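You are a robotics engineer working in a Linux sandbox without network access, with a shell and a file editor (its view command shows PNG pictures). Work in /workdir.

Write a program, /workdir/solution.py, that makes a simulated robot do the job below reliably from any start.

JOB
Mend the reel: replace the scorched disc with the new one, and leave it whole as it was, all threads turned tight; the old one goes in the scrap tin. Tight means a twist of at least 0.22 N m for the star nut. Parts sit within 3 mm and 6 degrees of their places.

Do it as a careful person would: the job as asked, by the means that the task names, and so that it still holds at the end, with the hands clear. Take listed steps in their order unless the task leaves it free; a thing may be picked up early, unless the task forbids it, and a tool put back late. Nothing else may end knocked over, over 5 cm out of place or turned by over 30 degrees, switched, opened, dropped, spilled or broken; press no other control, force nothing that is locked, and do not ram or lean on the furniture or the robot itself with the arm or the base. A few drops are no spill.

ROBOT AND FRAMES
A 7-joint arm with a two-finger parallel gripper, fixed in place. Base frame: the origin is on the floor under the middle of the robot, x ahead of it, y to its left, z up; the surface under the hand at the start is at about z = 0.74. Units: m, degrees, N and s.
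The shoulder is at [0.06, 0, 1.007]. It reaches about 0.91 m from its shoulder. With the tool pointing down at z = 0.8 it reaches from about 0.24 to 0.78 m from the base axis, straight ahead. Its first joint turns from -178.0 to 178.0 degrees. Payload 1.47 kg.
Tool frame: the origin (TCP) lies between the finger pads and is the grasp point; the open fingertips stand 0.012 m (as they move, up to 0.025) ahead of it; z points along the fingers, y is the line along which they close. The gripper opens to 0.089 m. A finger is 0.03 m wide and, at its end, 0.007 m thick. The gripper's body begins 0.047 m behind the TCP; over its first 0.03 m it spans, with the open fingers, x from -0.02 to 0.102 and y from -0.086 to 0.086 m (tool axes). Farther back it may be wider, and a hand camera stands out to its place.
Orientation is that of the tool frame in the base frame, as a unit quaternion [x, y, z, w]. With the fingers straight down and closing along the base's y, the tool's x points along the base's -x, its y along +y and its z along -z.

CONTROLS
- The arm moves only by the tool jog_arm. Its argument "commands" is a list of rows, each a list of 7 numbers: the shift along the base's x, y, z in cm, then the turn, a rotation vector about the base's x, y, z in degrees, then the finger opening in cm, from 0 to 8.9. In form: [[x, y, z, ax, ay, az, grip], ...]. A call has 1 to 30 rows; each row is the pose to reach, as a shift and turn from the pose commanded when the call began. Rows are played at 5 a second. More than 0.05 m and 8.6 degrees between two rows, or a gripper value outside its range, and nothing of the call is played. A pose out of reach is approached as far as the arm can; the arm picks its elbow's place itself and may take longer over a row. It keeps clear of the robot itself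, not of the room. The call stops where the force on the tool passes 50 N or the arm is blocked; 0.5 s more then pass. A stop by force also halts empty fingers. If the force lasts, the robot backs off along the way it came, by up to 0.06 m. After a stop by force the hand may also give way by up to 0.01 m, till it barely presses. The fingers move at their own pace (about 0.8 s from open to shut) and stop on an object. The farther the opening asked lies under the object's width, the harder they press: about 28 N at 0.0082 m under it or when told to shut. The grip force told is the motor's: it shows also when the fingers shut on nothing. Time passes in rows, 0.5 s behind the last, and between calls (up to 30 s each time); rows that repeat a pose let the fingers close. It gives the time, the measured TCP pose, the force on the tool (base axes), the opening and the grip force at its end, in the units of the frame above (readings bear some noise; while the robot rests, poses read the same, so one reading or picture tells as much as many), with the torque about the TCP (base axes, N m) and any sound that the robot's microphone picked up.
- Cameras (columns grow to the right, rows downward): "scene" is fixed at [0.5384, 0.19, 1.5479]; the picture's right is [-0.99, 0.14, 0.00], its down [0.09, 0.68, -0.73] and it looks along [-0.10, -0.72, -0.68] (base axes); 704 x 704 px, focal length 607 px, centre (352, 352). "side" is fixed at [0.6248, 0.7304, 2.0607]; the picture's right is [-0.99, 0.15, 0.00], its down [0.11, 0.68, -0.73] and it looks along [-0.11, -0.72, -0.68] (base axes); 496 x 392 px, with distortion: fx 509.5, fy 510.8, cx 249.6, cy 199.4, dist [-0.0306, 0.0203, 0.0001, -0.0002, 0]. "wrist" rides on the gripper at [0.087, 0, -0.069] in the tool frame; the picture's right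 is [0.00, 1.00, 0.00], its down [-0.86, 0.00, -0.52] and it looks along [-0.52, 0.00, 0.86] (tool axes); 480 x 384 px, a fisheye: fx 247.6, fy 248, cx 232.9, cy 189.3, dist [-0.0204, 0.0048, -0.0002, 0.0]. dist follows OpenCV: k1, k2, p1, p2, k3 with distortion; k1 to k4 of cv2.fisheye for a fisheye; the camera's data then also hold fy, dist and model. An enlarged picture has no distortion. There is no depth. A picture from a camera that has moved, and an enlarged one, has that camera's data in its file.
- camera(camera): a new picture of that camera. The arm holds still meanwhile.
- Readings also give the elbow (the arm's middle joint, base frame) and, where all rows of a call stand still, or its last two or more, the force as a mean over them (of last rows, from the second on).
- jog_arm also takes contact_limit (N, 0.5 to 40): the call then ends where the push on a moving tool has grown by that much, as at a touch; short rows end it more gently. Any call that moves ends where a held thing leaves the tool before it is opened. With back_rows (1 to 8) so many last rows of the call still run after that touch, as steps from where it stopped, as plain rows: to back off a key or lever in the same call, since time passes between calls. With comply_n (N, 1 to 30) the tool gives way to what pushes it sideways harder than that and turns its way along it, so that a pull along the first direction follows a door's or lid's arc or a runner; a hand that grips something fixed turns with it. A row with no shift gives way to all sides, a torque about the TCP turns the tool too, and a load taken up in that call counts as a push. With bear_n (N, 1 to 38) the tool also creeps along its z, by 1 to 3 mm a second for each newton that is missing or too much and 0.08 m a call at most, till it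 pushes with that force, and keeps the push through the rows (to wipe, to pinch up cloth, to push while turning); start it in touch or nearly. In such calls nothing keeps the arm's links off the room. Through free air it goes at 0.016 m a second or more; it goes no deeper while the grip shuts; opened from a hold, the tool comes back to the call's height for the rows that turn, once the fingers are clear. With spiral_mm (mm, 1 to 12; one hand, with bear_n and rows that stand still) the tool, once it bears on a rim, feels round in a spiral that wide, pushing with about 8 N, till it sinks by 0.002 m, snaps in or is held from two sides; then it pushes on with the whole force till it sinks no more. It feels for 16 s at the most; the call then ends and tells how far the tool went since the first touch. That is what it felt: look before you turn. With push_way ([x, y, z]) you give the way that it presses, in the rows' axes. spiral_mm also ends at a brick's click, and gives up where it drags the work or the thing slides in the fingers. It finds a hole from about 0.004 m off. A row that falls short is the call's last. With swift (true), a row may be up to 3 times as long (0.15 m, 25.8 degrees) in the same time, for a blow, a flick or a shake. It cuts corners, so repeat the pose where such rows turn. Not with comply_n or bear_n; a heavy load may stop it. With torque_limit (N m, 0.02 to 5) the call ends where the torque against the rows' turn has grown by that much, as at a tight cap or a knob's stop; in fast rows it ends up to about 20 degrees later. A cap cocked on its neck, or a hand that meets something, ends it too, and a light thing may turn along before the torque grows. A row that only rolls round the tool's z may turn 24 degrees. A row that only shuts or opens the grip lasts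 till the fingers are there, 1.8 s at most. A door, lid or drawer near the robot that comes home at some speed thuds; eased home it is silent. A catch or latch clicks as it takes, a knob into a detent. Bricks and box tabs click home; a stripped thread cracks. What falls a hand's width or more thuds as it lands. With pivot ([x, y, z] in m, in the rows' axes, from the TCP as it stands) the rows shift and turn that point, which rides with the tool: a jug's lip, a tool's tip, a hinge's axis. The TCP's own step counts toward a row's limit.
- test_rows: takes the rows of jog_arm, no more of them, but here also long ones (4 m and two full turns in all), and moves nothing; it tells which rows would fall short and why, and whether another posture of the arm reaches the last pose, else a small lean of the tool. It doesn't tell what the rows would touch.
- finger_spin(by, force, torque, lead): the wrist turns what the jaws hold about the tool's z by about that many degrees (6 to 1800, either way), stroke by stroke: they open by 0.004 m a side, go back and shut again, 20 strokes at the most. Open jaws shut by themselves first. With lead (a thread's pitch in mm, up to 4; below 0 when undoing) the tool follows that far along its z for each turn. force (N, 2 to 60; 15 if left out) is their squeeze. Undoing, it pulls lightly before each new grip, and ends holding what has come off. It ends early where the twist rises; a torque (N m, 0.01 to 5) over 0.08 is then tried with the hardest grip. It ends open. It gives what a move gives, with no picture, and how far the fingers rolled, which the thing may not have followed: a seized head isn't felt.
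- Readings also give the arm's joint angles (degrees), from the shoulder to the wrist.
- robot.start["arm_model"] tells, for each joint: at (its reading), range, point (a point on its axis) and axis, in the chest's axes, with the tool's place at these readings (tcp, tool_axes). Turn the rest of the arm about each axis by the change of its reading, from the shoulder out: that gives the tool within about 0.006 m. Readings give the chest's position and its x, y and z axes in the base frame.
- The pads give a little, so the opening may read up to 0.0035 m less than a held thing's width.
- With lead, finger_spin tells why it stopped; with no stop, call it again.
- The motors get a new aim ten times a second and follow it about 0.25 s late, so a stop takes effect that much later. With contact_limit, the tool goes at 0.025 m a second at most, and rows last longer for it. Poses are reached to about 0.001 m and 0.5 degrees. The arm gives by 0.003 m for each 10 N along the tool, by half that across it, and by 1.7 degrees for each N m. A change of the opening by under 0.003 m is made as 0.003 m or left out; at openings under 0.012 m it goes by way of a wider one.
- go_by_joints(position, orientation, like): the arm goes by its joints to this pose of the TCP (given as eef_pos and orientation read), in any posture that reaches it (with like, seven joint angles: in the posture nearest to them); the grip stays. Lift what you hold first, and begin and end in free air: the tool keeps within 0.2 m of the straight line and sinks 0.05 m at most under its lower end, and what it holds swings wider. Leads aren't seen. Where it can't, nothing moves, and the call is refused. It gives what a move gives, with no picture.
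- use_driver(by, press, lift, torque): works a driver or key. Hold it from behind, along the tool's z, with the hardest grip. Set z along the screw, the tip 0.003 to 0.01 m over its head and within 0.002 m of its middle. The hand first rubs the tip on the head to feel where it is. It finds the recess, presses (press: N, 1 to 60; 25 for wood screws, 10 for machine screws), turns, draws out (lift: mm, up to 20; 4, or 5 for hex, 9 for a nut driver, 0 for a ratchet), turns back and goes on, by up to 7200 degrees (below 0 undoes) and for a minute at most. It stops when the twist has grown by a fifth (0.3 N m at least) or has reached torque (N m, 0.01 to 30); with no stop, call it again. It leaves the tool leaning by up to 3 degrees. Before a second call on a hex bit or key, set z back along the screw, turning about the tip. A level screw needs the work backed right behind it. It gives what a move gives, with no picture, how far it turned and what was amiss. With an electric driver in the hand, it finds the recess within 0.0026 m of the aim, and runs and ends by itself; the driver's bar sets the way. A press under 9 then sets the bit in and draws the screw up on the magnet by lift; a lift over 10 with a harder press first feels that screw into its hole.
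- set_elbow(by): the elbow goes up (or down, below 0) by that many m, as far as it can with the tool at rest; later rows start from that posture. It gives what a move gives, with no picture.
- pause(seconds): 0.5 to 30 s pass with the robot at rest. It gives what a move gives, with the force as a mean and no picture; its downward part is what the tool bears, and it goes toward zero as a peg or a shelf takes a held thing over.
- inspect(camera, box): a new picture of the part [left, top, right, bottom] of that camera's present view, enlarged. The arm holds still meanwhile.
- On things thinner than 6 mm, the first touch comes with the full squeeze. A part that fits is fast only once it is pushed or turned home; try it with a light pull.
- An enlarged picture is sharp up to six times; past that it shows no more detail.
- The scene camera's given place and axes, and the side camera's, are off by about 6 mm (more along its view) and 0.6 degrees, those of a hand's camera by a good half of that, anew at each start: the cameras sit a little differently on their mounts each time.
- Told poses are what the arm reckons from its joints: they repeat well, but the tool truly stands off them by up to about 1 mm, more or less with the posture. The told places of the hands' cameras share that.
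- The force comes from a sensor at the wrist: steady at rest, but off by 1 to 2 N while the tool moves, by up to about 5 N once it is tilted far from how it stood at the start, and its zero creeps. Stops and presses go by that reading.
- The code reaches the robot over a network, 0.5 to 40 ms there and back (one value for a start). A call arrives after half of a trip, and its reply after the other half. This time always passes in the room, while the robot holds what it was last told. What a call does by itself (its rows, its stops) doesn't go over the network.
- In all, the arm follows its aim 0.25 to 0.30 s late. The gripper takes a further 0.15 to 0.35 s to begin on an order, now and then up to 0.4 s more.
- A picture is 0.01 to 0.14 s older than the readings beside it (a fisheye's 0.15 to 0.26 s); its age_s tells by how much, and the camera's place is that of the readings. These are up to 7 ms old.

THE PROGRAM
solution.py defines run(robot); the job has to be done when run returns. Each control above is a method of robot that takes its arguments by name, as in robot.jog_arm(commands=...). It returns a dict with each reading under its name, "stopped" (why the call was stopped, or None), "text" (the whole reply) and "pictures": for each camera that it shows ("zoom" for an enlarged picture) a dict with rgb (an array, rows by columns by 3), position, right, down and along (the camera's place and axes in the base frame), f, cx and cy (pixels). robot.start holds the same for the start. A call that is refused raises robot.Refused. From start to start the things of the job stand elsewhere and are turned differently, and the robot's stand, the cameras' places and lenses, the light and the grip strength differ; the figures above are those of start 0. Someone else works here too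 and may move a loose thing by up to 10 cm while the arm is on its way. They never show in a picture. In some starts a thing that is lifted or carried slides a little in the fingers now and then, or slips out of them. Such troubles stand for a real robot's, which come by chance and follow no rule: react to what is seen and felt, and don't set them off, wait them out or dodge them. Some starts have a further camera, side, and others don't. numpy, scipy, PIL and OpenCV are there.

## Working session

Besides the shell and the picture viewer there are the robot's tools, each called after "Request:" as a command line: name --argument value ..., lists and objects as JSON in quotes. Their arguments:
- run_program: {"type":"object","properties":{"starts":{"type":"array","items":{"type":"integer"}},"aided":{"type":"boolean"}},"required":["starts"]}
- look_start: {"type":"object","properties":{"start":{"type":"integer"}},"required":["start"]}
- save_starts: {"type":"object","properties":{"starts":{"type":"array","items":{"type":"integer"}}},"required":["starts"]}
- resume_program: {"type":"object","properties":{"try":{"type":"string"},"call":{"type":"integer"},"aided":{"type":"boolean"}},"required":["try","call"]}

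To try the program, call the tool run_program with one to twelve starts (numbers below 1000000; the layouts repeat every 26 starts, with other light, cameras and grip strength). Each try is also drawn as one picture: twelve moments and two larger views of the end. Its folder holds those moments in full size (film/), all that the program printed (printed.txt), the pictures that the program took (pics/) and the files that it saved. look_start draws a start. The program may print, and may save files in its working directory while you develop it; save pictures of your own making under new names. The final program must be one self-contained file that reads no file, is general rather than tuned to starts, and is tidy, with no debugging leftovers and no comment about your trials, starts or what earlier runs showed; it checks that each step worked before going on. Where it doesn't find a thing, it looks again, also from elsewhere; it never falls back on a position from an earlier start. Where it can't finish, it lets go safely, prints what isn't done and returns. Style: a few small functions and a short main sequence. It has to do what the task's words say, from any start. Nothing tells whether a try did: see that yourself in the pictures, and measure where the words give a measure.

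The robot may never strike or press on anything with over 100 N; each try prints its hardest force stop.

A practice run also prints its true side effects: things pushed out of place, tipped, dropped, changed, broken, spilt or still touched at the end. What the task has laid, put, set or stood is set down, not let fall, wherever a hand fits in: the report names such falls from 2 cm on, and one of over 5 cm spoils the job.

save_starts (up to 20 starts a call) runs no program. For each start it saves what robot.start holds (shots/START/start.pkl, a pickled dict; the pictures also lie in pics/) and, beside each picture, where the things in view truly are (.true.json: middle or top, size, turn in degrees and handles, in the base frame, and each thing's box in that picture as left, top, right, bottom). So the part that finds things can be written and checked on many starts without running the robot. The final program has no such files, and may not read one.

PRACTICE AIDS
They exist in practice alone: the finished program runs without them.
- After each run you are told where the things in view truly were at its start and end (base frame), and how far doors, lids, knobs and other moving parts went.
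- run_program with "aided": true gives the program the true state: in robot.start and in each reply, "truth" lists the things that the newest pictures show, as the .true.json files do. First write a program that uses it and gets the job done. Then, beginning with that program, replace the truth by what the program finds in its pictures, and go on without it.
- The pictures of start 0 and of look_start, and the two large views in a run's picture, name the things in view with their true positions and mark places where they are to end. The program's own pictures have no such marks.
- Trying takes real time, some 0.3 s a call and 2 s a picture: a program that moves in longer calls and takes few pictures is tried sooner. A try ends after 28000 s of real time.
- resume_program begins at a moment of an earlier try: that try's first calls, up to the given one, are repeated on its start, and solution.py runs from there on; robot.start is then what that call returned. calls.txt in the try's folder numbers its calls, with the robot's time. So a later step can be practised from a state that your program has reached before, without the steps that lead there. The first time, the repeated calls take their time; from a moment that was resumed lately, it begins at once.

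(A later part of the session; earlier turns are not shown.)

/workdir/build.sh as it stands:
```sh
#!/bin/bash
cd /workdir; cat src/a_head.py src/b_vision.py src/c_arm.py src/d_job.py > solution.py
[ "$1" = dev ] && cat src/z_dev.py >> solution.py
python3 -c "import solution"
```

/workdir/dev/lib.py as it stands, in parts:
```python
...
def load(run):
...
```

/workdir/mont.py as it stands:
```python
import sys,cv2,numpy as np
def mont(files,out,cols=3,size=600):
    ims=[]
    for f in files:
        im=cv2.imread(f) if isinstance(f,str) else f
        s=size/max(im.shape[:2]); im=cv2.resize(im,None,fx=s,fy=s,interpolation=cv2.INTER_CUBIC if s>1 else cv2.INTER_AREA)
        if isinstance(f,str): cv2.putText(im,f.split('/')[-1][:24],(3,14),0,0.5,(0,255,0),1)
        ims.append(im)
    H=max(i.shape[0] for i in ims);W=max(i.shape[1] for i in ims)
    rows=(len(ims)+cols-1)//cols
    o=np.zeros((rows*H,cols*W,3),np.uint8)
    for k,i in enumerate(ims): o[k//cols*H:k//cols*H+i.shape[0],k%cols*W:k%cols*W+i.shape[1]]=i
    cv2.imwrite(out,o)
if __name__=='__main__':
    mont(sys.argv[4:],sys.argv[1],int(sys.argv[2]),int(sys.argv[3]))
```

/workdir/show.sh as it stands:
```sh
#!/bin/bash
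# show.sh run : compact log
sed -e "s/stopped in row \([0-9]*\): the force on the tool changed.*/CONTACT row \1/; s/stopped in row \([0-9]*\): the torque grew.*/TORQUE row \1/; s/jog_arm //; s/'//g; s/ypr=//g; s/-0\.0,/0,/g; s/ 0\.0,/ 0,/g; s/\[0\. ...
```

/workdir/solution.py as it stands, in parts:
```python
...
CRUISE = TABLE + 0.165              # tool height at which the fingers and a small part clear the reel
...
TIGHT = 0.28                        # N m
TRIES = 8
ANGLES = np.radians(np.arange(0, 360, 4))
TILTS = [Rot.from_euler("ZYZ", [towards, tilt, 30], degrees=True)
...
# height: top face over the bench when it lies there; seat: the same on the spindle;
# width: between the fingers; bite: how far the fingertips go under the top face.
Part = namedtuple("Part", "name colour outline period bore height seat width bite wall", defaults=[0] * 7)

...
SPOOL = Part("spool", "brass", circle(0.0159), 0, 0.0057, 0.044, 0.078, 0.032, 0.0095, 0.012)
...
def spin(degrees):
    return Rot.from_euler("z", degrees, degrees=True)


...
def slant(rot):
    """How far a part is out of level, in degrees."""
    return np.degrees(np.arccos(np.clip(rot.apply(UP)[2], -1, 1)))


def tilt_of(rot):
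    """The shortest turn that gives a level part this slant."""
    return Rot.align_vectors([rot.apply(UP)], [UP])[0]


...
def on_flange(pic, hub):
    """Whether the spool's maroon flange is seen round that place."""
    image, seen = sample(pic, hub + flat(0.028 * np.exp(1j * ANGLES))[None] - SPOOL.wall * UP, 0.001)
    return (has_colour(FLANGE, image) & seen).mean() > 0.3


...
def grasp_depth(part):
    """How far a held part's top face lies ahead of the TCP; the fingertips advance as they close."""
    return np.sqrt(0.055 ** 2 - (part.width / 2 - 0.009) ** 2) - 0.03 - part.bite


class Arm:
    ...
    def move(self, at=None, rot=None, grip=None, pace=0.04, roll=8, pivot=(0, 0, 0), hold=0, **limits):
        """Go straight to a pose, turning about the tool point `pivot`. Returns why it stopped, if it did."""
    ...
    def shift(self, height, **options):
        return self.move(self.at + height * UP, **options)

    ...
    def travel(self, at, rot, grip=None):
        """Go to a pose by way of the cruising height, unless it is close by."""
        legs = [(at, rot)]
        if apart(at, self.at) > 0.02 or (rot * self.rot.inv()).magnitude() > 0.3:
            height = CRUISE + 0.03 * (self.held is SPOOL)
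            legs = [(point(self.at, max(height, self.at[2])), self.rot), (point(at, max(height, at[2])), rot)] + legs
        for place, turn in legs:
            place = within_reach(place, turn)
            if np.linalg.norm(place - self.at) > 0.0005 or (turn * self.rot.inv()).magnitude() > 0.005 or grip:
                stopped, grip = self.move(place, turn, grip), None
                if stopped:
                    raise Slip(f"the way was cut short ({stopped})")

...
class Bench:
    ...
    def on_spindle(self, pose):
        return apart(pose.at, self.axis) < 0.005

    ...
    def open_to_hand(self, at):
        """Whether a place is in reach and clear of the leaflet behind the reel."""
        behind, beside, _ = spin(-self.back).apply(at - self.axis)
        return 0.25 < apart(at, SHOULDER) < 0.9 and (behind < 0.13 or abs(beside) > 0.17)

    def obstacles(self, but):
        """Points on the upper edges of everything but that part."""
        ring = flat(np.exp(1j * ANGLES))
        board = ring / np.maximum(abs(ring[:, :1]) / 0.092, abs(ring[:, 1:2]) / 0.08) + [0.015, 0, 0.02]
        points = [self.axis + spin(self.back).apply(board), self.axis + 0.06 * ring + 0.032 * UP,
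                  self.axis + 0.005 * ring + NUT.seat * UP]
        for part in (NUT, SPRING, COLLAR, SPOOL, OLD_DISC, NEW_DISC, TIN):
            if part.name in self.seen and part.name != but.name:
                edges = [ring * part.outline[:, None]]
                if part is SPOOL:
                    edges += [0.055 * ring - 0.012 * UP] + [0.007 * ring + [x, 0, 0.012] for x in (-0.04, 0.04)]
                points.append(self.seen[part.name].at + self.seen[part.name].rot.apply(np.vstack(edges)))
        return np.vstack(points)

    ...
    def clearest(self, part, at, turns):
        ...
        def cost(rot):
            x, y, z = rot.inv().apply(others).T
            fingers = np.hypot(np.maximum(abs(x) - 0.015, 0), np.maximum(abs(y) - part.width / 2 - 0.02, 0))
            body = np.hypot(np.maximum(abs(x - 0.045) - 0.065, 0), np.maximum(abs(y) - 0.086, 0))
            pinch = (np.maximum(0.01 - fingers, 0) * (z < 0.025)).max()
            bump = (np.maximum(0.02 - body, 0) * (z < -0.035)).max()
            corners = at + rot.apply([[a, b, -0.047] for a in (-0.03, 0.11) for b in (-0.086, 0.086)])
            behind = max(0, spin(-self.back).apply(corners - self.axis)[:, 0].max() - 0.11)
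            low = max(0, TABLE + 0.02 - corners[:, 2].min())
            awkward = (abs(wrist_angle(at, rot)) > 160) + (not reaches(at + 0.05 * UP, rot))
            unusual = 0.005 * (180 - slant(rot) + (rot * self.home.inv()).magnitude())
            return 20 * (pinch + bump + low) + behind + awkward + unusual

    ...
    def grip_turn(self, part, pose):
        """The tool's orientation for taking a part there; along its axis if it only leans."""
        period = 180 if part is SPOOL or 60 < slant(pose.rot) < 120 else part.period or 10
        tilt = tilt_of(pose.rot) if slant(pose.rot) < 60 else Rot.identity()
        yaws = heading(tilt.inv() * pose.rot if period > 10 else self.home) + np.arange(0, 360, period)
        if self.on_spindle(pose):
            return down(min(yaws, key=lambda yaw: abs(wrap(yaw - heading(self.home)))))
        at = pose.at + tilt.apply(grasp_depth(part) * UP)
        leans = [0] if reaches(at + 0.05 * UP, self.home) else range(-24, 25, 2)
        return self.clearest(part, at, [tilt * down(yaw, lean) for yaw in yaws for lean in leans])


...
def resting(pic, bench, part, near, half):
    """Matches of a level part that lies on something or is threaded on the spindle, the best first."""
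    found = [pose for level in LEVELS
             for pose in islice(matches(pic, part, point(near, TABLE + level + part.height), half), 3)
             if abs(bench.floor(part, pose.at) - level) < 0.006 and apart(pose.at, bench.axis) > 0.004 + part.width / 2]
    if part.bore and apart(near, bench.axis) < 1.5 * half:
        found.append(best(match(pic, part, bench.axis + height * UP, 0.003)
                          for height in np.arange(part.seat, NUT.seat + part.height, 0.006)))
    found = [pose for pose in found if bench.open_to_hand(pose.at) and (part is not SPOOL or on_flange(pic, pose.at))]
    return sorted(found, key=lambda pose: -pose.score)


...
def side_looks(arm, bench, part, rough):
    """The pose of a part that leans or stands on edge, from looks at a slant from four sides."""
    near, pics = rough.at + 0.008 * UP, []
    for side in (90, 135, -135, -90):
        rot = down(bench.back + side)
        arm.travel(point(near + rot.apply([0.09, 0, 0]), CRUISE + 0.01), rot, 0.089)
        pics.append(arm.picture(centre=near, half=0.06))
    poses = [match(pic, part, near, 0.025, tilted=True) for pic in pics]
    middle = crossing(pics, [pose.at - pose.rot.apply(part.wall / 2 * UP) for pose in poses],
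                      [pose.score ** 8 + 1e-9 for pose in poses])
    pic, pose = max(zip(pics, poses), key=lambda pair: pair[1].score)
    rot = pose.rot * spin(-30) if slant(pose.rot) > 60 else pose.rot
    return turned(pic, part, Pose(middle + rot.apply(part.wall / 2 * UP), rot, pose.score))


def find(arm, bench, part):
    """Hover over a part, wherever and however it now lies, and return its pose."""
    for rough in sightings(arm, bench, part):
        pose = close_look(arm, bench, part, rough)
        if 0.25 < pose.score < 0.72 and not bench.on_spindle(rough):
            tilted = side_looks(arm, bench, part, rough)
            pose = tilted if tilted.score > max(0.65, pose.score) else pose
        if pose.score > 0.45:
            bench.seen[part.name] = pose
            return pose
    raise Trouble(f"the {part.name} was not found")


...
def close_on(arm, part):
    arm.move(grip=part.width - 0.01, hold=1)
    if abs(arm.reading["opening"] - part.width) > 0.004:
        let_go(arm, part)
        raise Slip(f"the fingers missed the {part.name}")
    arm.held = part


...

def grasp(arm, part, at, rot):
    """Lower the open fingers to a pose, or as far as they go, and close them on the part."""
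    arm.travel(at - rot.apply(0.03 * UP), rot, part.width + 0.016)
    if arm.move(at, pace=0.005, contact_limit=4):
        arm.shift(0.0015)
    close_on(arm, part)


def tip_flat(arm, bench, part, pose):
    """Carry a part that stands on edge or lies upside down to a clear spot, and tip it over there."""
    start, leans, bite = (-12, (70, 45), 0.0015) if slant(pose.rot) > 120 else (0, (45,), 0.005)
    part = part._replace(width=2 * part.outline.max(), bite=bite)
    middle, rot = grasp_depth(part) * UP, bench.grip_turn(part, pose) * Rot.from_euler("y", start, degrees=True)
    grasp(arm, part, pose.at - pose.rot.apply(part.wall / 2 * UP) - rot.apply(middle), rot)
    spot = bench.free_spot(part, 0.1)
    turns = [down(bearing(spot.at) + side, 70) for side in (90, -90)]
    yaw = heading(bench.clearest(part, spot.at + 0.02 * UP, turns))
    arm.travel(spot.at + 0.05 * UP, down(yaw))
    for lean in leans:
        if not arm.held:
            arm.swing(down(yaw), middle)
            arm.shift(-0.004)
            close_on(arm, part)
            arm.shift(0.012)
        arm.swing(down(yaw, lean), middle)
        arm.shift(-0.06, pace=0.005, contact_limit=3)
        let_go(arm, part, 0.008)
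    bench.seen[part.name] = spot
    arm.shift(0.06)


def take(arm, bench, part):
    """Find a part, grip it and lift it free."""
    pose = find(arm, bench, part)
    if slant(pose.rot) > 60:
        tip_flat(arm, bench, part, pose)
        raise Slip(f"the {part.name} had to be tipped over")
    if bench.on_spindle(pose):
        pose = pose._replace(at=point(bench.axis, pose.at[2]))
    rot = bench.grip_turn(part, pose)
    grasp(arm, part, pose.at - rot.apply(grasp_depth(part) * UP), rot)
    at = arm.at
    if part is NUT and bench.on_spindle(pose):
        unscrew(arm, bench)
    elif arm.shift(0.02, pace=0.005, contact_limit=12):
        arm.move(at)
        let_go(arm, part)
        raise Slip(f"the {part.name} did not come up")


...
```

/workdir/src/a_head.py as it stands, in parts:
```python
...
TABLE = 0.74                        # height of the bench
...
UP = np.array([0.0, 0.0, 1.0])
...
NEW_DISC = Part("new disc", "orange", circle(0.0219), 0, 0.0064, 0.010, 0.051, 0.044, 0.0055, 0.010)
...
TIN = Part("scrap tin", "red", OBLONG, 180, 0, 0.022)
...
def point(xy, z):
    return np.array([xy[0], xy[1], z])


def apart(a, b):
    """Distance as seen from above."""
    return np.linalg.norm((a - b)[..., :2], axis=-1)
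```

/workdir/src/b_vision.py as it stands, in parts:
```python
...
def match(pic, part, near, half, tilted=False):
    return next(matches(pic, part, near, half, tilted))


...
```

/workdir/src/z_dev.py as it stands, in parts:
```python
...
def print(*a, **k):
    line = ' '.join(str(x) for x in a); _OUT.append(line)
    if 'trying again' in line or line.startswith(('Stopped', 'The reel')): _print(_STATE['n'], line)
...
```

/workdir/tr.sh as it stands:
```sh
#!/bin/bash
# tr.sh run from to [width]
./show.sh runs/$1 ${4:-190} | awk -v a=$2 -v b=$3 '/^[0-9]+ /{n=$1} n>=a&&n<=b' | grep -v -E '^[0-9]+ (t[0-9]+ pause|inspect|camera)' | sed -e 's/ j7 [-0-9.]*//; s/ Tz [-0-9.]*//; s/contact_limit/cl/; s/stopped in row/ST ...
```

```bash
cd /workdir; ./tr.sh 020_start20 255 330 200 | head -90
```

```text
#### make spring pack flange
256 t373 {rows: 3, last: [-0.05, 0.05, 9.65, 0, 0, 0, 8.9]} p [706.8 224.1 904.6] yaw 90.5 F [0.2, 0.4, 0.3] o 0.0883  
   > resting (spring pack,[0.7071 0.2236 0.7534],0.0900) -> (Pose([707.7 222.3 753.5] [0. 0. 0.] s=0.86),Pose([707.1 236.3 753.5] [0. 0. 0.] s=0.08))
259 t376 {rows: 3, last: [0.06, -0.13, -9.65, 0, 0, 0, 4.4]} p [707.1 223.  808.4] yaw 90.5 F [0.1, 0.7, 0.0] o 0.044  
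   > resting (spring pack,[0.7077 0.2223 0.7535],0.0250) -> (Pose([707.1 222.9 753.5] [0. 0. 0.] s=0.82),Pose([705.8 236.9 753.5] [0. 0. 0.] s=0.18))
   > close_look (spring pack,Pose([707.7 222.3 753.5] [0. 0. 0.] s=0.86)) -> Pose([707.3 223.8 753.4] [ 0. -0.  0.] s=0.82)
262 t379 {rows: 3, last: [-0.04, 0.15, 9.65, 0, 0, 0, 8.9]} p [706.8 224.2 904.7] yaw 90.6 F [0.1, 0.2, 0.2] o 0.0888  
   > resting (spring pack,[0.7073 0.2238 0.7534],0.0900) -> (Pose([707.9 222.5 753.5] [0. 0. 0.] s=0.84),Pose([707.3 236.5 753.5] [0. 0. 0.] s=0.07))
265 t382 {rows: 3, last: [0.06, -0.13, -9.65, 0, 0, 0, 4.4]} p [707.8 223.3 808.2] yaw 90.2 F [0.3, 0.5, 0.0] o 0.0435  
   > resting (spring pack,[0.7079 0.2225 0.7535],0.0250) -> (Pose([707.3 223.1 753.5] [0. 0. 0.] s=0.83),Pose([707.3 237.1 753.5] [0. 0. 0.] s=0.19))
   > close_look (spring pack,Pose([707.9 222.5 753.5] [0. 0. 0.] s=0.84)) -> Pose([707.2 223.9 753.4] [ 0. -0.  0.] s=0.83)
268 t384 {rows: 1, last: [-0.07, 0.14, -1.07, 0, 0, 0, 4.0]} p [707.1 224.4 797.7] yaw 90.2 F [0.2, 0.6, 0.0] o 0.0396  
269 t386 {cl: 4, rows: 7, last: [0, 0, -3.0, 0, 0, 0, 4.0]} p [707.5 224.2 767.7] yaw 90.2 F [0, 0.7, 0.3] o 0.0396  
270 t387 {rows: 2, last: [0, 0, 0, 0, 0, 0, 1.4]} p [707.  224.1 767.5] yaw 90.2 F [0.29, 0.48, 0.23] o 0.0239  
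271 t389 {cl: 12, rows: 5, last: [0, 0, 2.0, 0, 0, 0, 1.4]} p [706.4 224.  787.8] yaw 90.2 F [0.6, 0.5, -0.1] o 0.0239  
272 t391 {rows: 3, last: [0, 0, 11.72, 0, 0, 0, 1.4]} p [707.2 224.  902.9] yaw 90.2 F [0.5, 0.6, 0.3] o 0.0239  
273 t394 {rows: 8, last: [-7.68, -13.91, 0, 0, 0, -63.65, 1.4]} p [630.   85.5 904. ] yaw 26.9 F [0.7, 0.8, -0.1] o 0.0239  
274 t395 {rows: 2, last: [0, 0, -5.11, 0, 0, 0, 1.4]} p [630.8  84.9 853. ] yaw 26.8 F [0.4, 0.6, 0.0] o 0.0239  
275 t397 {cl: 3, rows: 7, last: [0, 0, -3.0, 0, 0, 0, 1.4]} p [630.6  85.  833. ] yaw 26.9 F [0.2, 0.4, 0.7] o 0.0239 CONTACT row 7
      T spring pack [0.63, 0.084, 0.813] yaw -115.0 tilt 0 [0.806, 0.819]
276 t398 {rows: 1, last: [0, 0, 0, 0, 0, 0, 4.0]} p [630.5  85.  832.9] yaw 26.9 F [0.32, 0.46, 0.35] o 0.04  
277 t399 {rows: 2, last: [0, 0, 5.0, 0, 0, 0, 4.0]} p [630.5  85.7 882.9] yaw 26.9 F [0.2, 0.4, -0.5] o 0.04  
278 t400 {rows: 2, last: [0, 0, 4.2, 0, 0, 0, 8.9]} p [630.4  85.2 924.7] yaw 26.9 F [0.2, 0.4, 0.5] o 0.0888  
#### recover spring pack flange [-30. -16.  73.] tilt 0
===== shift_part (.,.,spring pack,park)
280 t401 {rows: 1, last: [0, 0, 0, 0, 0, 0, 8.9]} p [630.5  85.2 924.8] yaw 26.9 F [0.16, 0.47, 0.46] o 0.0888  
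281 t403 {rows: 8, last: [1.68, 0.3, -2.0, 0, 0, 63.65, 8.9]} p [647.5  87.6 904.3] yaw 90.3 F [0.4, 0.3, 0.7] o 0.0888  
   > resting (spring pack,[0.6471 0.0878 0.7535],0.0900) -> (Pose([630.6  83.4 819.5] [0. 0. 0.] s=0.85),Pose([631.9  97.3 819.5] [0. 0. 0.] s=0.15))
284 t406 {rows: 1, last: [-1.65, -0.44, -3.05, 0, 0, 0, 4.4]} p [632.1  83.5 877.8] yaw 90.2 F [2.4, -0.1, 3.8] o 0.0444  
   > resting (spring pack,[0.6306 0.0834 0.8195],0.0250) -> (Pose([630.6  84.  819.5] [0. 0. 0.] s=0.85),Pose([631.9  98.  819.5] [0. 0. 0.] s=0.24))
   > close_look (spring pack,Pose([630.6  83.4 819.5] [0. 0. 0.] s=0.85)) -> Pose([630.5  84.3 819.5] [-0. -0. -0.] s=0.85)
287 t409 {rows: 1, last: [-0.01, 0.1, -1.05, 0, 0, 0, 4.0]} p [636.8  83.5 876.9] yaw 90.2 F [3.4, -1.8, 14.3] o 0.0407  
288 t410 {cl: 4, rows: 7, last: [0, 0, -3.0, 0, 0, 0, 4.0]} p [639.3  83.5 876.3] yaw 90.1 F [-0.5, 0, 2.3] o 0.0396 CONTACT row 3
289 t411 {rows: 1, last: [0, 0, 0.15, 0, 0, 0, 4.0]} p [639.2  83.6 876.8] yaw 90.2 F [-0.4, 0.2, 1.9] o 0.0396  
290 t412 {rows: 2, last: [0, 0, 0, 0, 0, 0, 1.4]} p [638.9  83.5 876.6] yaw 90.2 F [0.43, 0.15, 1.0] o 0.0136  
291 t414 {rows: 1, last: [0, 0, 0, 0, 0, 0, 4.0]} p [638.9  83.7 877.2] yaw 90.2 F [-0.37, -0.11, 1.1] o 0.0396  
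the fingers missed the spring pack; trying again
292 t415 {rows: 2, last: [0, 0, 6.41, 0, 0, 0, 8.9]} p [639.2  83.4 940.8] yaw 90.2 F [0.9, 0.3, 0.2] o 0.0883  
   > resting (spring pack,[0.6305 0.0843 0.8195],0.0900) -> (Pose([630.5  83.7 819.5] [0. 0. 0.] s=0.85),Pose([630.5  97.7 819.5] [0. 0. 0.] s=0.14))
295 t418 {rows: 2, last: [0, -0.06, -5.5, 0, 0, 0, 4.4]} p [638.9  83.3 886.1] yaw 90.2 F [0.6, -0.1, 0.2] o 0.0444  
   > resting (spring pack,[0.6305 0.0837 0.8195],0.0250) -> (Pose([630.5  83.7 819.5] [0. 0. 0.] s=0.85),Pose([631.2  97.7 819.5] [0. 0. 0.] s=0.20))
   > close_look (spring pack,Pose([630.5  83.7 819.5] [0. 0. 0.] s=0.85)) -> Pose([630.3  84.1 819.5] [ 0. -0.  0.] s=0.85)
298 t420 {rows: 1, last: [-0.02, 0.04, -1.06, 0, 0, 0, 4.0]} p [640.2  83.2 877.2] yaw 90.2 F [0.7, 0.1, 3.3] o 0.0396  
299 t421 {cl: 4, rows: 6, last: [0, 0, -3.0, 0, 0, 0, 4.0]} p [640.7  82.9 876.7] yaw 90.2 F [0.5, -0.8, 1.8] o 0.0396 CONTACT row 3
300 t422 {rows: 1, last: [0, 0, 0.15, 0, 0, 0, 4.0]} p [639.4  82.9 877.5] yaw 90.0 F [0.9, -0.7, 0.2] o 0.0396  
301 t423 {rows: 2, last: [0, 0, 0, 0, 0, 0, 1.4]} p [639.3  83.4 878.5] yaw 90.0 F [0.53, -0.1, 0.24] o 0.0136  
302 t425 {rows: 1, last: [0, 0, 0, 0, 0, 0, 4.0]} p [639.3  83.4 878.4] yaw 90.0 F [0.37, -0.04, 0.28] o 0.0396  
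the fingers missed the spring pack; trying again
303 t426 {rows: 2, last: [0, 0, 6.41, 0, 0, 0, 8.9]} p [638.6  83.1 941.9] yaw 90.2 F [0.4, 0.6, 0.1] o 0.0888  
   > resting (spring pack,[0.6303 0.0841 0.8195],0.0900) -> (Pose([630.3  83.5 819.5] [0. 0. 0.] s=0.84),Pose([631.6  97.4 819.5] [0. 0. 0.] s=0.13))
306 t429 {rows: 1, last: [0, 0, 0, 0, 0, 0, 4.4]} p [638.6  83.2 941.8] yaw 90.2 F [0.49, 0.53, 0.02] o 0.0444  
307 t432 {rows: 11, last: [0, -0.06, -2.45, 0, 0, -80.0, 4.4]} p [638.9  82.5 918.2] yaw 10.3 F [0.8, 0.5, 0.1] o 0.0444  
308 t432 {rows: 1, last: [0, 0, -3.05, 0, 0, 0, 4.4]} p [639.9  82.4 887.8] yaw 10.2 F [0.7, 0.2, 0.4] o 0.0444  
   > resting (spring pack,[0.6303 0.0835 0.8195],0.0250) -> (Pose([631.   85.4 819.5] [0. 0. 0.] s=0.89),Pose([628.4 101.9 819.5] [0. 0. 0.] s=0.07))
   > close_look (spring pack,Pose([630.3  83.5 819.5] [0. 0. 0.] s=0.84)) -> Pose([630.4  84.6 819.5] [-0. -0.  0.] s=0.89)
311 t435 {rows: 1, last: [0, 0, 3.05, 0, 0, 0, 4.0]} p [639.   82.9 917.6] yaw 10.2 F [0.6, 0.1, 0.4] o 0.0405  
312 t438 {rows: 11, last: [0.01, 0.11, 0, 0, 0, 80.0, 4.0]} p [639.6  83.9 918.1] yaw 90.3 F [0.7, 0.3, -0.2] o 0.0405  
313 t439 {rows: 2, last: [0, 0, -4.11, 0, 0, 0, 4.0]} p [639.3  83.5 877.5] yaw 90.1 F [0.4, 0.4, 2.7] o 0.0405  
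314 t440 {cl: 4, rows: 7, last: [0, 0, -3.0, 0, 0, 0, 4.0]} p [639.4  83.5 877.4] yaw 90.2 F [-0.7, -0.3, 1.3] o 0.04 CONTACT row 3
315 t440 {rows: 1, last: [0, 0, 0.15, 0, 0, 0, 4.0]} p [639.2  83.6 878.3] yaw 90.2 F [0.4, 0.2, 0.4] o 0.0405  
316 t442 {rows: 2, last: [0, 0, 0, 0, 0, 0, 1.4]} p [639.6  83.6 878.8] yaw 90.2 F [0.55, 0.32, 0.43] o 0.0144  
317 t443 {rows: 1, last: [0, 0, 0, 0, 0, 0, 4.0]} p [639.7  83.5 878.7] yaw 90.2 F [0.5, 0.46, 0.51] o 0.04  
the fingers missed the spring pack; trying again
318 t445 {rows: 2, last: [0, 0, 6.41, 0, 0, 0, 8.9]} p [639.4  84.  942.9] yaw 90.2 F [0.3, 0.9, 0.4] o 0.0888  
   > resting (spring pack,[0.6304 0.0846 0.8195],0.0900) -> (Pose([631.   83.3 819.5] [0. 0. 0.] s=0.82),Pose([631.7  97.3 819.5] [0. 0. 0.] s=0.16))
321 t448 {rows: 2, last: [0.06, -0.13, -5.5, 0, 0, 0, 4.4]} p [640.1  82.6 887.5] yaw 90.1 F [0.3, 0.4, 0.3] o 0.044  
   > resting (spring pack,[0.631  0.0833 0.8195],0.0250) -> (Pose([630.4  83.9 819.5] [0. 0. 0.] s=0.87),Pose([631.7  97.9 819.5] [0. 0. 0.] s=0.19))
   > close_look (spring pack,Pose([631.   83.3 819.5] [0. 0. 0.] s=0.82)) -> Pose([630.3  84.3 819.5] [ 0. -0.  0.] s=0.87)
324 t450 {rows: 1, last: [-0.07, 0.1, -1.06, 0, 0, 0, 4.0]} p [639.1  82.9 877.4] yaw 90.1 F [1.0, 0.2, 1.2] o 0.04  
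325 t451 {cl: 4, rows: 6, last: [0, 0, -3.0, 0, 0, 0, 4.0]} p [640.   82.8 876.8] yaw 90.1 F [1.7, -0.7, -0.1] o 0.0405 CONTACT row 3
326 t452 {rows: 1, last: [0, 0, 0.15, 0, 0, 0, 4.0]} p [639.   84.  877.8] yaw 90.2 F [0.1, 0.4, 0.1] o 0.04  
327 t453 {rows: 2, last: [0, 0, 0, 0, 0, 0, 1.4]} p [639.2  83.9 879. ] yaw 90.1 F [0.61, 0.41, 0.26] o 0.014  
328 t454 {rows: 1, last: [0, 0, 0, 0, 0, 0, 4.0]} p [639.2  83.9 879. ] yaw 90.1 F [0.75, 0.44, 0.26] o 0.04  
the fingers missed the spring pack; trying again
329 t456 {rows: 2, last: [0, 0, 6.41, 0, 0, 0, 8.9]} p [638.9  83.7 941.6] yaw 90.2 F [0.7, 1.0, -0.6] o 0.0888  
```

```bash
cd /workdir; ./tr.sh 020_start20 100 140 200 | head -70; cat dev/x_odd.py
```

```text
100 t156 {rows: 1, last: [0, 0, 0, 0, 0, 0, 5.5]} p [510.   99.5 766.9] yaw 90.4 F [0.3, 0.34, 0.49] o 0.0552  
101 t158 {rows: 4, last: [0, 0, 13.81, 0, 0, 0, 5.5]} p [509.  100.  905.4] yaw 90.4 F [0.3, -0.2, 0.1] o 0.0552  
102 t159 {rows: 1, last: [0, 0, 0, 0, 0, 0, 8.9]} p [509.2 100.  905.2] yaw 90.4 F [0.23, 0.31, 0.06] o 0.0888  
103 t161 {rows: 8, last: [0, -0.01, 0, 0, 0, 60.0, 8.9]} p [509.8  99.2 905.2] yaw 150.2 F [0.4, 0, -0.1] o 0.0888  
   > resting (star nut,[0.51   0.0995 0.756 ],0.0900) -> (Pose([510.   99.5 756. ] [30.  0.  0.] s=0.89),Pose([587.3 166.7 776. ] [50.  0.  0.] s=0.36))
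106 t164 {rows: 3, last: [0, 0, -9.4, 0, 0, -0.34, 5.9]} p [510.1  99.7 810.8] yaw 150.3 F [0.4, 0.5, 0.0] o 0.0588  
   > resting (star nut,[0.51   0.0995 0.756 ],0.0250) -> (Pose([510.   99.5 756. ] [30.  0.  0.] s=0.85),Pose([534.7 116.3 756. ] [10.  0.  0.] s=0.08))
   > close_look (star nut,Pose([510.   99.5 756. ] [30.  0.  0.] s=0.89)) -> Pose([510.2  99.4 755.9] [30.4  0.   0. ] s=0.85)
   > shift_part (star nut,park) -> None
#### make star nut flip
109 t166 {rows: 3, last: [0.02, -0.01, 9.4, 0, 0, 0.39, 8.9]} p [509.7  99.4 905.3] yaw 150.3 F [0.9, 0.5, 0.2] o 0.0888  
   > resting (star nut,[0.5102 0.0994 0.7559],0.0900) -> (Pose([511.3  99.4 756. ] [30.  0.  0.] s=0.89),Pose([587.5 166.6 776. ] [20.  0.  0.] s=0.32))
112 t168 {rows: 3, last: [0.11, 0, -9.4, 0, 0, -0.39, 5.9]} p [511.  100.  811.1] yaw 150.3 F [0.3, 0.8, 0.0] o 0.0588  
   > resting (star nut,[0.5113 0.0994 0.756 ],0.0250) -> (Pose([510.2  99.4 756. ] [30.  0.  0.] s=0.85),Pose([536.  117.3 756. ] [5. 0. 0.] s=0.10))
   > close_look (star nut,Pose([511.3  99.4 756. ] [30.  0.  0.] s=0.89)) -> Pose([510.1  99.3 755.9] [29.9  0.   0. ] s=0.85)
115 t171 {rows: 3, last: [0, 0, 9.4, 0, 0, 0, 6.08]} p [511.3  99.4 905.1] yaw 149.8 F [0.6, 0.2, 0.3] o 0.062  
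116 t175 {rows: 18, last: [-0.33, -0.47, 0, 6.08, 4.65, -134.92, 6.08]} p [508.2  95.1 904.6] yaw 14.5 F [0.5, 0.1, 0.5] o 0.062  
117 t180 {rows: 18, last: [-0.33, -0.47, 0, 13.14, 16.81, -133.44, 6.08]} p [505.1  90.2 904.9] yaw -120.4 F [0.3, 0.2, -0.2] o 0.062  
118 t181 {rows: 3, last: [0, 0, -10.49, 0, 0, 0, 6.08]} p [504.7  90.5 800.2] yaw -120.2 F [0.6, 0.2, -0.2] o 0.062  
119 t183 {cl: 4, rows: 7, last: [0.31, 0.54, -2.93, 0, 0, 0, 6.08]} p [508.2  95.5 770.5] yaw -120.2 F [0.6, 0.2, 0.2] o 0.062  
120 t184 {rows: 2, last: [0, 0, 0, 0, 0, 0, 3.48]} p [508.   95.5 770.6] yaw -120.2 F [0.38, 0.1, 0.15] o 0.044  
      T star nut [0.51, 0.099, 0.748] yaw 91.0 tilt 1 [0.74, 0.756]
121 t186 {rows: 4, last: [0, 0, 13.42, 0, 0, 0, 3.48]} p [507.2  95.4 904.8] yaw -120.2 F [0.8, 0.2, -1.1] o 0.044  
      T star nut [0.509, 0.099, 0.882] yaw 91.0 tilt 1 [0.874, 0.89]
122 t192 {rows: 30, last: [-4.79, 1.39, 0, 1.98, 15.14, -133.98, 3.48]} p [459.7 109.8 905.2] yaw 105.3 F [0.4, 0.1, -0.6] o 0.044  
      T star nut [0.46, 0.109, 0.882] yaw -43.0 tilt 12 [0.868, 0.896]
123 t193 {rows: 3, last: [0, 0, -9.9, 0, 0, 0, 3.48]} p [460.2 109.7 806. ] yaw 105.2 F [0.4, -0.1, -0.5] o 0.044  
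      T star nut [0.46, 0.109, 0.783] yaw -43.0 tilt 12 [0.769, 0.797]
124 t196 {cl: 15, rows: 9, last: [0.54, -1.98, -1.44, 67.53, 18.44, 0, 3.48]} p [465.6  89.5 792.4] yaw 105.9 F [1.2, 1.2, -1.1] o 0.044  
      T star nut [0.46, 0.11, 0.784] yaw 4.0 tilt 82 [0.755, 0.814]
125 t197 {cl: 3, rows: 12, last: [0, 0, -6.0, 0, 0, 0, 3.48]} p [465.1  89.8 786.4] yaw 105.5 F [1.8, 1.1, -1.5] o 0.044 CONTACT row 3
      T star nut [0.459, 0.11, 0.779] yaw 3.0 tilt 82 [0.749, 0.808]
      T scrap [0.525, -0.072, 0.744] yaw 155.0 tilt None None
      T scrap tin [0.525, -0.072, 0.751] yaw 155.0 tilt 0 [0.74, 0.762]
126 t198 {rows: 1, last: [0, 0, 0, 0, 0, 0, 5.28]} p [465.1  89.8 786.4] yaw 105.5 F [1.67, 0.83, -1.17] o 0.0528  
      T star nut [0.463, 0.108, 0.76] yaw 13.0 tilt 90 [0.731, 0.788]
127 t200 {cl: 15, rows: 9, last: [-0.54, 1.98, 1.44, -67.53, -18.44, 0, 5.28]} p [459.8 110.  801.2] yaw 105.3 F [0.6, 0.4, 0.1] o 0.0528  
128 t201 {rows: 1, last: [0, 0, -0.4, 0, 0, 0, 5.28]} p [459.6 109.9 797. ] yaw 105.3 F [0.2, 0.4, 0.2] o 0.0528  
129 t202 {rows: 2, last: [0, 0, 0, 0, 0, 0, 3.48]} p [459.6 109.9 797. ] yaw 105.3 F [0.27, 0.44, 0.11] o 0.0349  
130 t204 {rows: 1, last: [0, 0, 0, 0, 0, 0, 6.08]} p [459.6 109.9 797. ] yaw 105.3 F [0.29, 0.46, 0.11] o 0.0608  
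132 t205 {rows: 2, last: [0, 0, 6.0, 0, 0, 0, 6.08]} p [459.7 109.4 856.9] yaw 105.3 F [0.2, 0.2, 0.0] o 0.0608  
===== shift_part (.,.,spring pack,park)
133 t206 {rows: 2, last: [0, 0, 4.82, 0, 0, 0, 8.9]} p [459.5 109.8 905.7] yaw 105.3 F [0.2, 0.7, 0.5] o 0.0888  
134 t208 {rows: 6, last: [20.01, -0.88, 4.65, 0, 0, -14.93, 8.9]} p [659.9 100.9 951.7] yaw 90.5 F [0.2, 0.1, 0.2] o 0.0888  
   > resting (spring pack,[0.66   0.1004 0.8415],0.0900) -> (Pose([660.7  99.8 841.5] [0. 0. 0.] s=0.66),Pose([671.5  68.6 819.5] [0. 0. 0.] s=0.03))
137 t210 {rows: 2, last: [0.06, -0.06, -5.5, 0, 0, 0, 4.4]} p [659.9  99.8 896.2] yaw 90.5 F [0.4, 0.2, 0.2] o 0.0435  
   > resting (spring pack,[0.6607 0.0998 0.8415],0.0250) -> (Pose([660.  100.4 841.5] [0. 0. 0.] s=0.64),Pose([677.2  75.  819.5] [0. 0. 0.] s=0.04))
   > close_look (spring pack,Pose([660.7  99.8 841.5] [0. 0. 0.] s=0.66)) -> Pose([660.  100.3 841.5] [-0. -0. -0.] s=0.64)
140 t213 {rows: 1, last: [-0.06, 0.06, -1.05, 0, 0, 0, 4.0]} p [659.8 101.  886. ] yaw 90.5 F [0.8, 0.4, 0.2] o 0.0396  


_NAMES = {'spool': 'reel spool'}
def _truth(arm, part):
    for cam in ('wrist', 'scene', 'side'):
        if cam not in arm.cameras: continue
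        for t in arm.call('camera', camera=cam)['truth']:
            if t['name'] == _NAMES.get(part.name, part.name): return t
def _tell(arm, bench, part):
    t = _truth(arm, part)
    return 'unseen' if t is None else f"{np.round(spin(-bench.back).apply(np.array(t['centre']) - bench.axis) * 1000)} tilt {t['tilt']}"
def _make(arm, bench, part, kind, rng):
    pose = find(arm, bench, part)
    if kind == 'flip':
        star = Pose(pose.at - .0165 * UP, pose.rot * Rot.from_euler("ZX", [30, 180], degrees=True))
        star = star._replace(at=star.at + .005 * UP)
        return tip_flat(arm, bench, part, star)
    if kind == 'edge':
        p = part._replace(width=2 * part.outline.max(), bite=0.002); mid = grasp_depth(p) * UP
        rot = bench.grip_turn(part, pose._replace(rot=pose.rot * spin(30))) * Rot.from_euler('y', -15, degrees=True)
        grasp(arm, p, pose.at - part.wall / 2 * UP + .001 * UP - rot.apply(mid), rot)
        spot = bench.free_spot(part, .1)
        yaw = heading(bench.clearest(p, spot.at, [down(bearing(spot.at) + side, 72) for side in (90, -90)])) + rng.uniform(-15, 15)
        yaw += rng.uniform(-10, 10)
        arm.travel(spot.at + 0.05 * UP, down(yaw)); arm.swing(down(yaw, 69), mid); arm.shift(-0.06, pace=0.005, contact_limit=2)
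        let_go(arm, p, .008); arm.call('pause', seconds=1); arm.move(arm.at - arm.rot.apply(.03 * UP)); arm.shift(.06); bench.seen[part.name] = spot
        return
    take(arm, bench, part)
    r = part.outline.max(); side = rng.choice([-1, 1])
    if kind == 'lean':
        off = [-0.075 - rng.uniform(.15, .8) * r - .03 * (part is SPOOL), rng.uniform(-.06, .06), .02]; rot = down(bench.back + 180 * (side > 0) + 20 * side * (side > 0))
        if rng.random() < .5 and part is not SPOOL: off = [rng.uniform(-.06, .03), 0.08 + rng.uniform(.15, .8) * r, .02]; rot = bench.home
        if part is SPOOL: rot = bench.home
    elif kind == 'flange':
        a = rng.uniform(-35, 35); off = spin(a).apply([-rng.uniform(.018 + r, .046), 0, .066]); rot = down(bench.back + a + 179)
    elif kind == 'ratchet':
        a = rng.uniform(-70, 70); off = spin(a).apply([-.036, 0, .041]); rot = down(bench.back + a)
    at = bench.axis + spin(bench.back).apply(off) + part.height * UP
    if abs(wrist_angle(at, rot)) > 160: rot = spin(180) * rot
    arm.travel(at + (grasp_depth(part) + .02) * UP, rot); arm.shift(-.03, pace=.005, contact_limit=3)
    let_go(arm, part); arm.shift(.05); bench.seen[part.name] = Pose(point(at, TABLE + part.height), spin(0))
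_PLAN = [(NUT, ['flip', 'edge', 'flange', 'lean']), (SPRING, ['edge', 'flange', 'edge']), (COLLAR, ['edge', 'lean', 'flange']), (SPOOL, ['lean']), (OLD_DISC, ['edge', 'lean', 'ratchet']), (NEW_DISC, ['edge', 'lean', 'ratchet'])]
def _job(robot):
    arm = Arm(robot); bench = survey(arm)
    glance(bench, robot.start["pictures"].values(), (TIN, NEW_DISC))
    rng = np.random.default_rng(int(abs(robot.start['eef_pos'][0]) * 1e5))
    for part, kinds in _PLAN:
        if part is not NEW_DISC: shift_part(arm, bench, part, park)
        for kind in kinds:
            try:
                print('#### make', part.name, kind); _make(arm, bench, part, kind, rng)
                arm.travel(point(arm.at, CRUISE + .02), down(heading(arm.rot)), .089); a = _tell(arm, bench, part); n = _STATE['n']
                bench.seen[part.name] = Pose(point(bench.seen[part.name].at + rng.uniform(-.04, .04, 3), TABLE + part.height), spin(0))
                print('#### recover', part.name, kind, a); shift_part(arm, bench, part, park)
                _print(n, '-', _STATE['n'], part.name, kind, a, '=>', _tell(arm, bench, part))
            except Trouble as e:
                _print(_STATE['n'], 'FAILED', part.name, kind, e, _tell(arm, bench, part))
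                if arm.held: arm.shift(-.2, pace=.005, contact_limit=3); let_go(arm, arm.held)
                arm.shift(.06); break
_run = _job
```

```bash
cd /workdir; cat > dev/g1.py <<'E'
exec(open('/workdir/dev/lib.py').read())
for n in range(26):
    s=pickle.load(open(f'/workdir/shots/{n}/start.pkl','rb'))
    T={}
    for f in glob.glob(f'/workdir/shots/{n}/**/*.true.json',recursive=True):
        j=json.load(open(f))
        for t in (j if isinstance(j,list) else j['things']): T[t['name']]=t
    c=lambda k:np.array(T[k].get('centre',T[k].get('top'))) if k in T else np.zeros(3)
    ax=point(c('star nut'),TABLE); out=[]
    for part,k in((TIN,'scrap tin'),(NEW_DISC,'new disc')):
        r=[(cam,match(pic,part,ax+part.height*UP,.5)) for cam,pic in s['pictures'].items()]
        out.append(' '.join('%s %.2f/%3.0f'%(cam[:2],p.score,1000*apart(p.at,c(k))) for cam,p in r))
    print(n,np.round(ax[:2],2),'|',' | '.join(out))
E
python3 dev/g1.py
```

```text
0 [ 0.54 -0.4 ] | sc 0.92/793 wr 0.87/782 si 0.91/797 | sc 0.82/  4 wr 0.71/  1 si 0.69/ 19
1 [0.66 0.2 ] | sc 0.97/712 wr 0.44/1230 si 0.94/712 | sc 0.92/  8 wr 0.77/  8 si 0.86/  4
2 [0.66 0.2 ] | sc 0.96/651 wr 0.58/668 si 0.93/665 | sc 0.86/ 23 wr 0.59/ 15 si 0.78/  4
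3 [0.66 0.3 ] | sc 0.94/744 wr 0.40/758 si 0.97/757 | sc 0.88/ 16 wr 0.74/  6 si 0.85/  4
4 [0.66 0.25] | sc 0.86/673 wr 0.89/651 si 0.95/672 | sc 0.92/ 19 wr 0.70/  8 si 0.83/  4
5 [0.66 0.2 ] | sc 0.92/725 wr 0.96/711 si 0.95/716 | sc 0.90/ 17 wr 0.80/  7 si 0.85/  3
6 [ 0.71 -0.22] | sc 0.94/ 10 wr 0.95/  5 si 0.92/  5 | sc 0.90/  9 wr 0.76/  3 si 0.82/  1
7 [0.66 0.3 ] | sc 0.93/700 wr 0.95/705 si 0.92/719 | sc 0.89/ 20 wr 0.78/  8 si 0.71/  5
8 [0.66 0.2 ] | sc 0.91/ 21 wr 0.94/  7 si 0.78/  7 | sc 0.87/  9 wr 0.86/  3 si 0.60/  4
9 [ 0.61 -0.32] | sc 0.97/ 15 wr 0.95/ 17 si 0.89/ 18 | sc 0.91/ 13 wr 0.81/  9 si 0.81/  8
10 [0.66 0.2 ] | sc 0.94/756 wr 0.50/1160 si 0.91/737 | sc 0.93/  8 wr 0.73/  7 si 0.74/ 17
11 [ 0.54 -0.4 ] | sc 0.96/731 wr 0.85/699 si 0.92/712 | sc 0.89/ 16 wr 0.66/ 10 si 0.77/  7
12 [0.66 0.  ] | sc 0.91/ 21 wr 0.93/  1 si 0.93/ 20 | sc 0.88/  6 wr 0.81/  5 si 0.45/368
13 [0.66 0.35] | sc 0.90/635 wr 0.90/628 si 0.95/628 | sc 0.80/  2 wr 0.69/  2 si 0.81/  2
14 [0.71 0.25] | sc 0.94/ 20 wr 0.97/  2 si 0.96/ 14 | sc 0.88/ 15 wr 0.57/  2 si 0.82/ 13
15 [0.66 0.2 ] | sc 0.96/728 wr 0.90/719 si 0.89/719 | sc 0.91/ 13 wr 0.63/  3 si 0.71/  6
16 [0.66 0.2 ] | sc 0.95/688 wr 0.89/661 si 0.94/677 | sc 0.88/ 16 wr 0.63/493 si 0.81/ 11
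17 [0.66 0.3 ] | sc 0.87/763 wr 0.92/744 si 0.89/743 | sc 0.83/ 10 wr 0.85/  2 si 0.63/ 11
18 [0.66 0.2 ] | sc 0.97/739 wr 0.88/708 si 0.93/720 | sc 0.89/ 11 wr 0.59/ 12 si 0.81/  7
19 [0.66 0.1 ] | sc 0.96/ 11 wr 0.94/  2 si 0.93/ 12 | sc 0.91/  7 wr 0.83/  5 si 0.53/313
20 [0.66 0.1 ] | sc 0.90/  7 wr 0.97/  7 si 0.94/ 18 | sc 0.85/ 24 wr 0.82/ 11 si 0.82/ 14
21 [0.66 0.25] | sc 0.95/739 wr 0.92/727 si 0.87/726 | sc 0.91/  6 wr 0.83/  7 si 0.79/  4
22 [0.66 0.25] | sc 0.92/657 wr 0.34/652 si 0.92/668 | sc 0.90/ 16 wr 0.63/  8 si 0.71/  3
23 [ 0.54 -0.4 ] | sc 0.96/705 wr 0.95/690 si 0.94/704 | sc 0.90/  9 wr 0.85/  4 si 0.85/ 11
24 [0.66 0.35] | sc 0.88/686 wr 0.31/1342 si 0.93/698 | sc 0.86/ 15 wr 0.73/  3 si 0.84/  6
25 [0.66 0.3 ] | sc 0.96/706 wr 0.93/700 si 0.90/699 | sc 0.91/  9 wr 0.44/333 si 0.81/  1
```

```bash
cd /workdir; grep -n 'T scrap tin' runs/020_start20/trace.txt | head; grep -E '^12[3-6] ' runs/020_start20/trace.txt | cut -c1-420; ls runs/020_start20
```

```text
9:      T scrap tin [0.525, -0.072, 0.751] yaw 156.0 tilt 0 [0.74, 0.762]
181:      T scrap tin [0.525, -0.072, 0.751] yaw 155.0 tilt 0 [0.74, 0.762]
123 t193 jog_arm {'rows': 3, 'last': [0.0, 0.0, -9.9, 0.0, 0.0, -0.0, 3.48]} p [460.2 109.7 806. ] yaw 105.2 j7 -88.8 F [0.4, -0.1, -0.5] Tz 0.01 o 0.044  
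124 t196 jog_arm {'contact_limit': 15, 'rows': 9, 'last': [0.54, -1.98, -1.44, 67.53, 18.44, 0.0, 3.48]} p [465.6  89.5 792.4] yaw 105.9 j7 -153.4 F [1.2, 1.2, -1.1] Tz 0.23 o 0.044  
125 t197 jog_arm {'contact_limit': 3, 'rows': 12, 'last': [0.0, 0.0, -6.0, 0.0, 0.0, 0.0, 3.48]} p [465.1  89.8 786.4] yaw 105.5 j7 -153.7 F [1.8, 1.1, -1.5] Tz 0.31 o 0.044 stopped in row 3: the force on the tool changed by as much as was asked; the commanded pose now lies on the row's line, as far along as the tool got 
126 t198 jog_arm {'rows': 1, 'last': [0.0, 0.0, 0.0, 0.0, 0.0, 0.0, 5.28]} p [465.1  89.8 786.4] yaw 105.5 j7 -153.7 F [1.67, 0.83, -1.17] Tz 0.27 o 0.0528  
calls.txt
film
film.png
log.pkl
pics
printed.txt
solution.py
tr.pkl
trace.txt
```

```bash
cd /workdir; cp -r src dev/src_v3; python3 - <<'E'
import re
def sub(f,a,b):
    s=open(f).read(); assert s.count(a)==1,(f,a,s.count(a)); open(f,'w').write(s.replace(a,b))
A,B,C,D=['src/%s.py'%n for n in('a_head','b_vision','c_arm','d_job')]
sub(A,"# width: between the fingers; bite: how far the fingertips go under the top face.\n",
      "# width: between the fingers; bite: how far the fingertips go under the top face; wall: height of its rim.\n")
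sub(D,'''            fingers = np.hypot(np.maximum(abs(x) - 0.015, 0), np.maximum(abs(y) - part.width / 2 - 0.02, 0))
            body = np.hypot(np.maximum(abs(x - 0.045) - 0.065, 0), np.maximum(abs(y) - 0.086, 0))
            pinch = (np.maximum(0.01 - fingers, 0) * (z < 0.025)).max()
            bump = (np.maximum(0.02 - body, 0) * (z < -0.035)).max()
''','''            fingers = np.maximum(abs(x) - 0.015, abs(y) - part.width / 2 - 0.02 + 0.2 * z)
            body = np.max([x - 0.11, -x - np.where(z < -0.07, 0.065, 0.02), abs(y) - 0.086], axis=0)
            pinch = np.max(0.01 - fingers, where=z < 0.025, initial=0)
            bump = np.max(0.02 - body, where=z < -0.035, initial=0)
''')
sub(D,'''    def obstacles(self, but):''','''    def claimed(self, part, at):
        """Whether another part was last seen lying at that place."""
        return any(apart(at, pose.at) < 0.015 and not self.on_spindle(pose)
                   for name, pose in self.seen.items() if name not in (part.name, TIN.name))

    def obstacles(self, but):''')
sub(D,'''    found = [pose for pose in found if bench.open_to_hand(pose.at) and (part is not SPOOL or on_flange(pic, pose.at))]
''','''    found = [pose for pose in found if bench.open_to_hand(pose.at) and (part is not SPOOL or on_flange(pic, pose.at))
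             and (pose.score > 0.6 or not bench.claimed(part, pose.at))]
''')
sub(D,"tilted.score > max(0.65, pose.score)","tilted.score > max(0.55, pose.score)")
sub(D,'''        period = 180 if part is SPOOL or 60 < slant(pose.rot) < 120 else part.period or 10
        tilt = tilt_of(pose.rot) if slant(pose.rot) < 60 else Rot.identity()
''','''        period = 180 if part is SPOOL or STEEP < slant(pose.rot) < 120 else part.period or 10
        tilt = tilt_of(pose.rot) if part is SPOOL or slant(pose.rot) < STEEP else Rot.identity()
''')
sub(D,"rot = pose.rot * spin(-30) if slant(pose.rot) > 60 else pose.rot","rot = pose.rot * spin(-30) if slant(pose.rot) > STEEP else pose.rot")
sub(D,'''    if slant(pose.rot) > 60:
        tip_flat''','''    if slant(pose.rot) > STEEP and part is not SPOOL:
        tip_flat''')
sub(A,"TRIES = 8\n","STEEP = 38                          # slant in degrees from which a part is laid flat before it is taken\nTRIES = 8\n")
sub(D,'''def grasp(arm, part, at, rot):
    """Lower the open fingers to a pose, or as far as they go, and close them on the part."""
    arm.travel(at - rot.apply(0.03 * UP), rot, part.width + 0.016)
    if arm.move(at, pace=0.005, contact_limit=4):
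        arm.shift(0.0015)
    close_on(arm, part)
''','''def grasp(arm, bench, part, at, rot):
    """Lower the open fingers round a part and close them; where they land on something, try further out."""
    aside = rot.apply([0.009, 0, 0])
    for place in (at, at + aside * np.sign(aside @ (at - bench.axis))):
        arm.travel(place - rot.apply(0.03 * UP), rot, part.width + 0.016)
        if not arm.move(place, pace=0.005, contact_limit=4):
            break
        arm.shift(0.0015)
        if arm.at[2] < at[2] + 0.003:
            break
    close_on(arm, part)
''')
sub(D,'''    """Carry a part that stands on edge or lies upside down to a clear spot, and tip it over there."""
    start, leans, bite = (-12, (70, 45), 0.0015) if slant(pose.rot) > 120 else (0, (45,), 0.005)
''','''    """Carry a part that leans, stands on edge or lies upside down to a clear spot, and tip it over there."""
    start, leans, bite = 0, [45 * (slant(pose.rot) > 60)], 0.005
    if slant(pose.rot) > 120:
        start, leans, bite = -12, [70, 45], 0.0015
''')
sub(D,"    grasp(arm, part, pose.at - pose.rot.apply(part.wall","    grasp(arm, bench, part, pose.at - pose.rot.apply(part.wall")
sub(D,"    grasp(arm, part, pose.at - rot.apply(grasp_depth(part) * UP), rot)","    grasp(arm, bench, part, pose.at - rot.apply(grasp_depth(part) * UP), rot)")
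sub(D,"for side in (90, -90)]\n    yaw =","for side in (70, 90, 110, -70, -90, -110)]\n    yaw =")
sub(C,'''        """Go to a pose by way of the cruising height, unless it is close by."""''','''        """Go to a pose by way of the cruising height, unless it is close by, and go down warily."""''')
sub(C,'''                stopped, grip = self.move(place, turn, grip), None
''','''                limits = {"contact_limit": 10} if place[2] < min(CRUISE, self.at[2] - 0.002) else {}
                stopped, grip = self.move(place, turn, grip, **limits), None
''')
E
sed -i 's/grasp(arm, p, pose.at/grasp(arm, bench, p, pose.at/' dev/x_odd.py; ./build.sh dev; wc -l solution.py
```

```text
1025 solution.py
```

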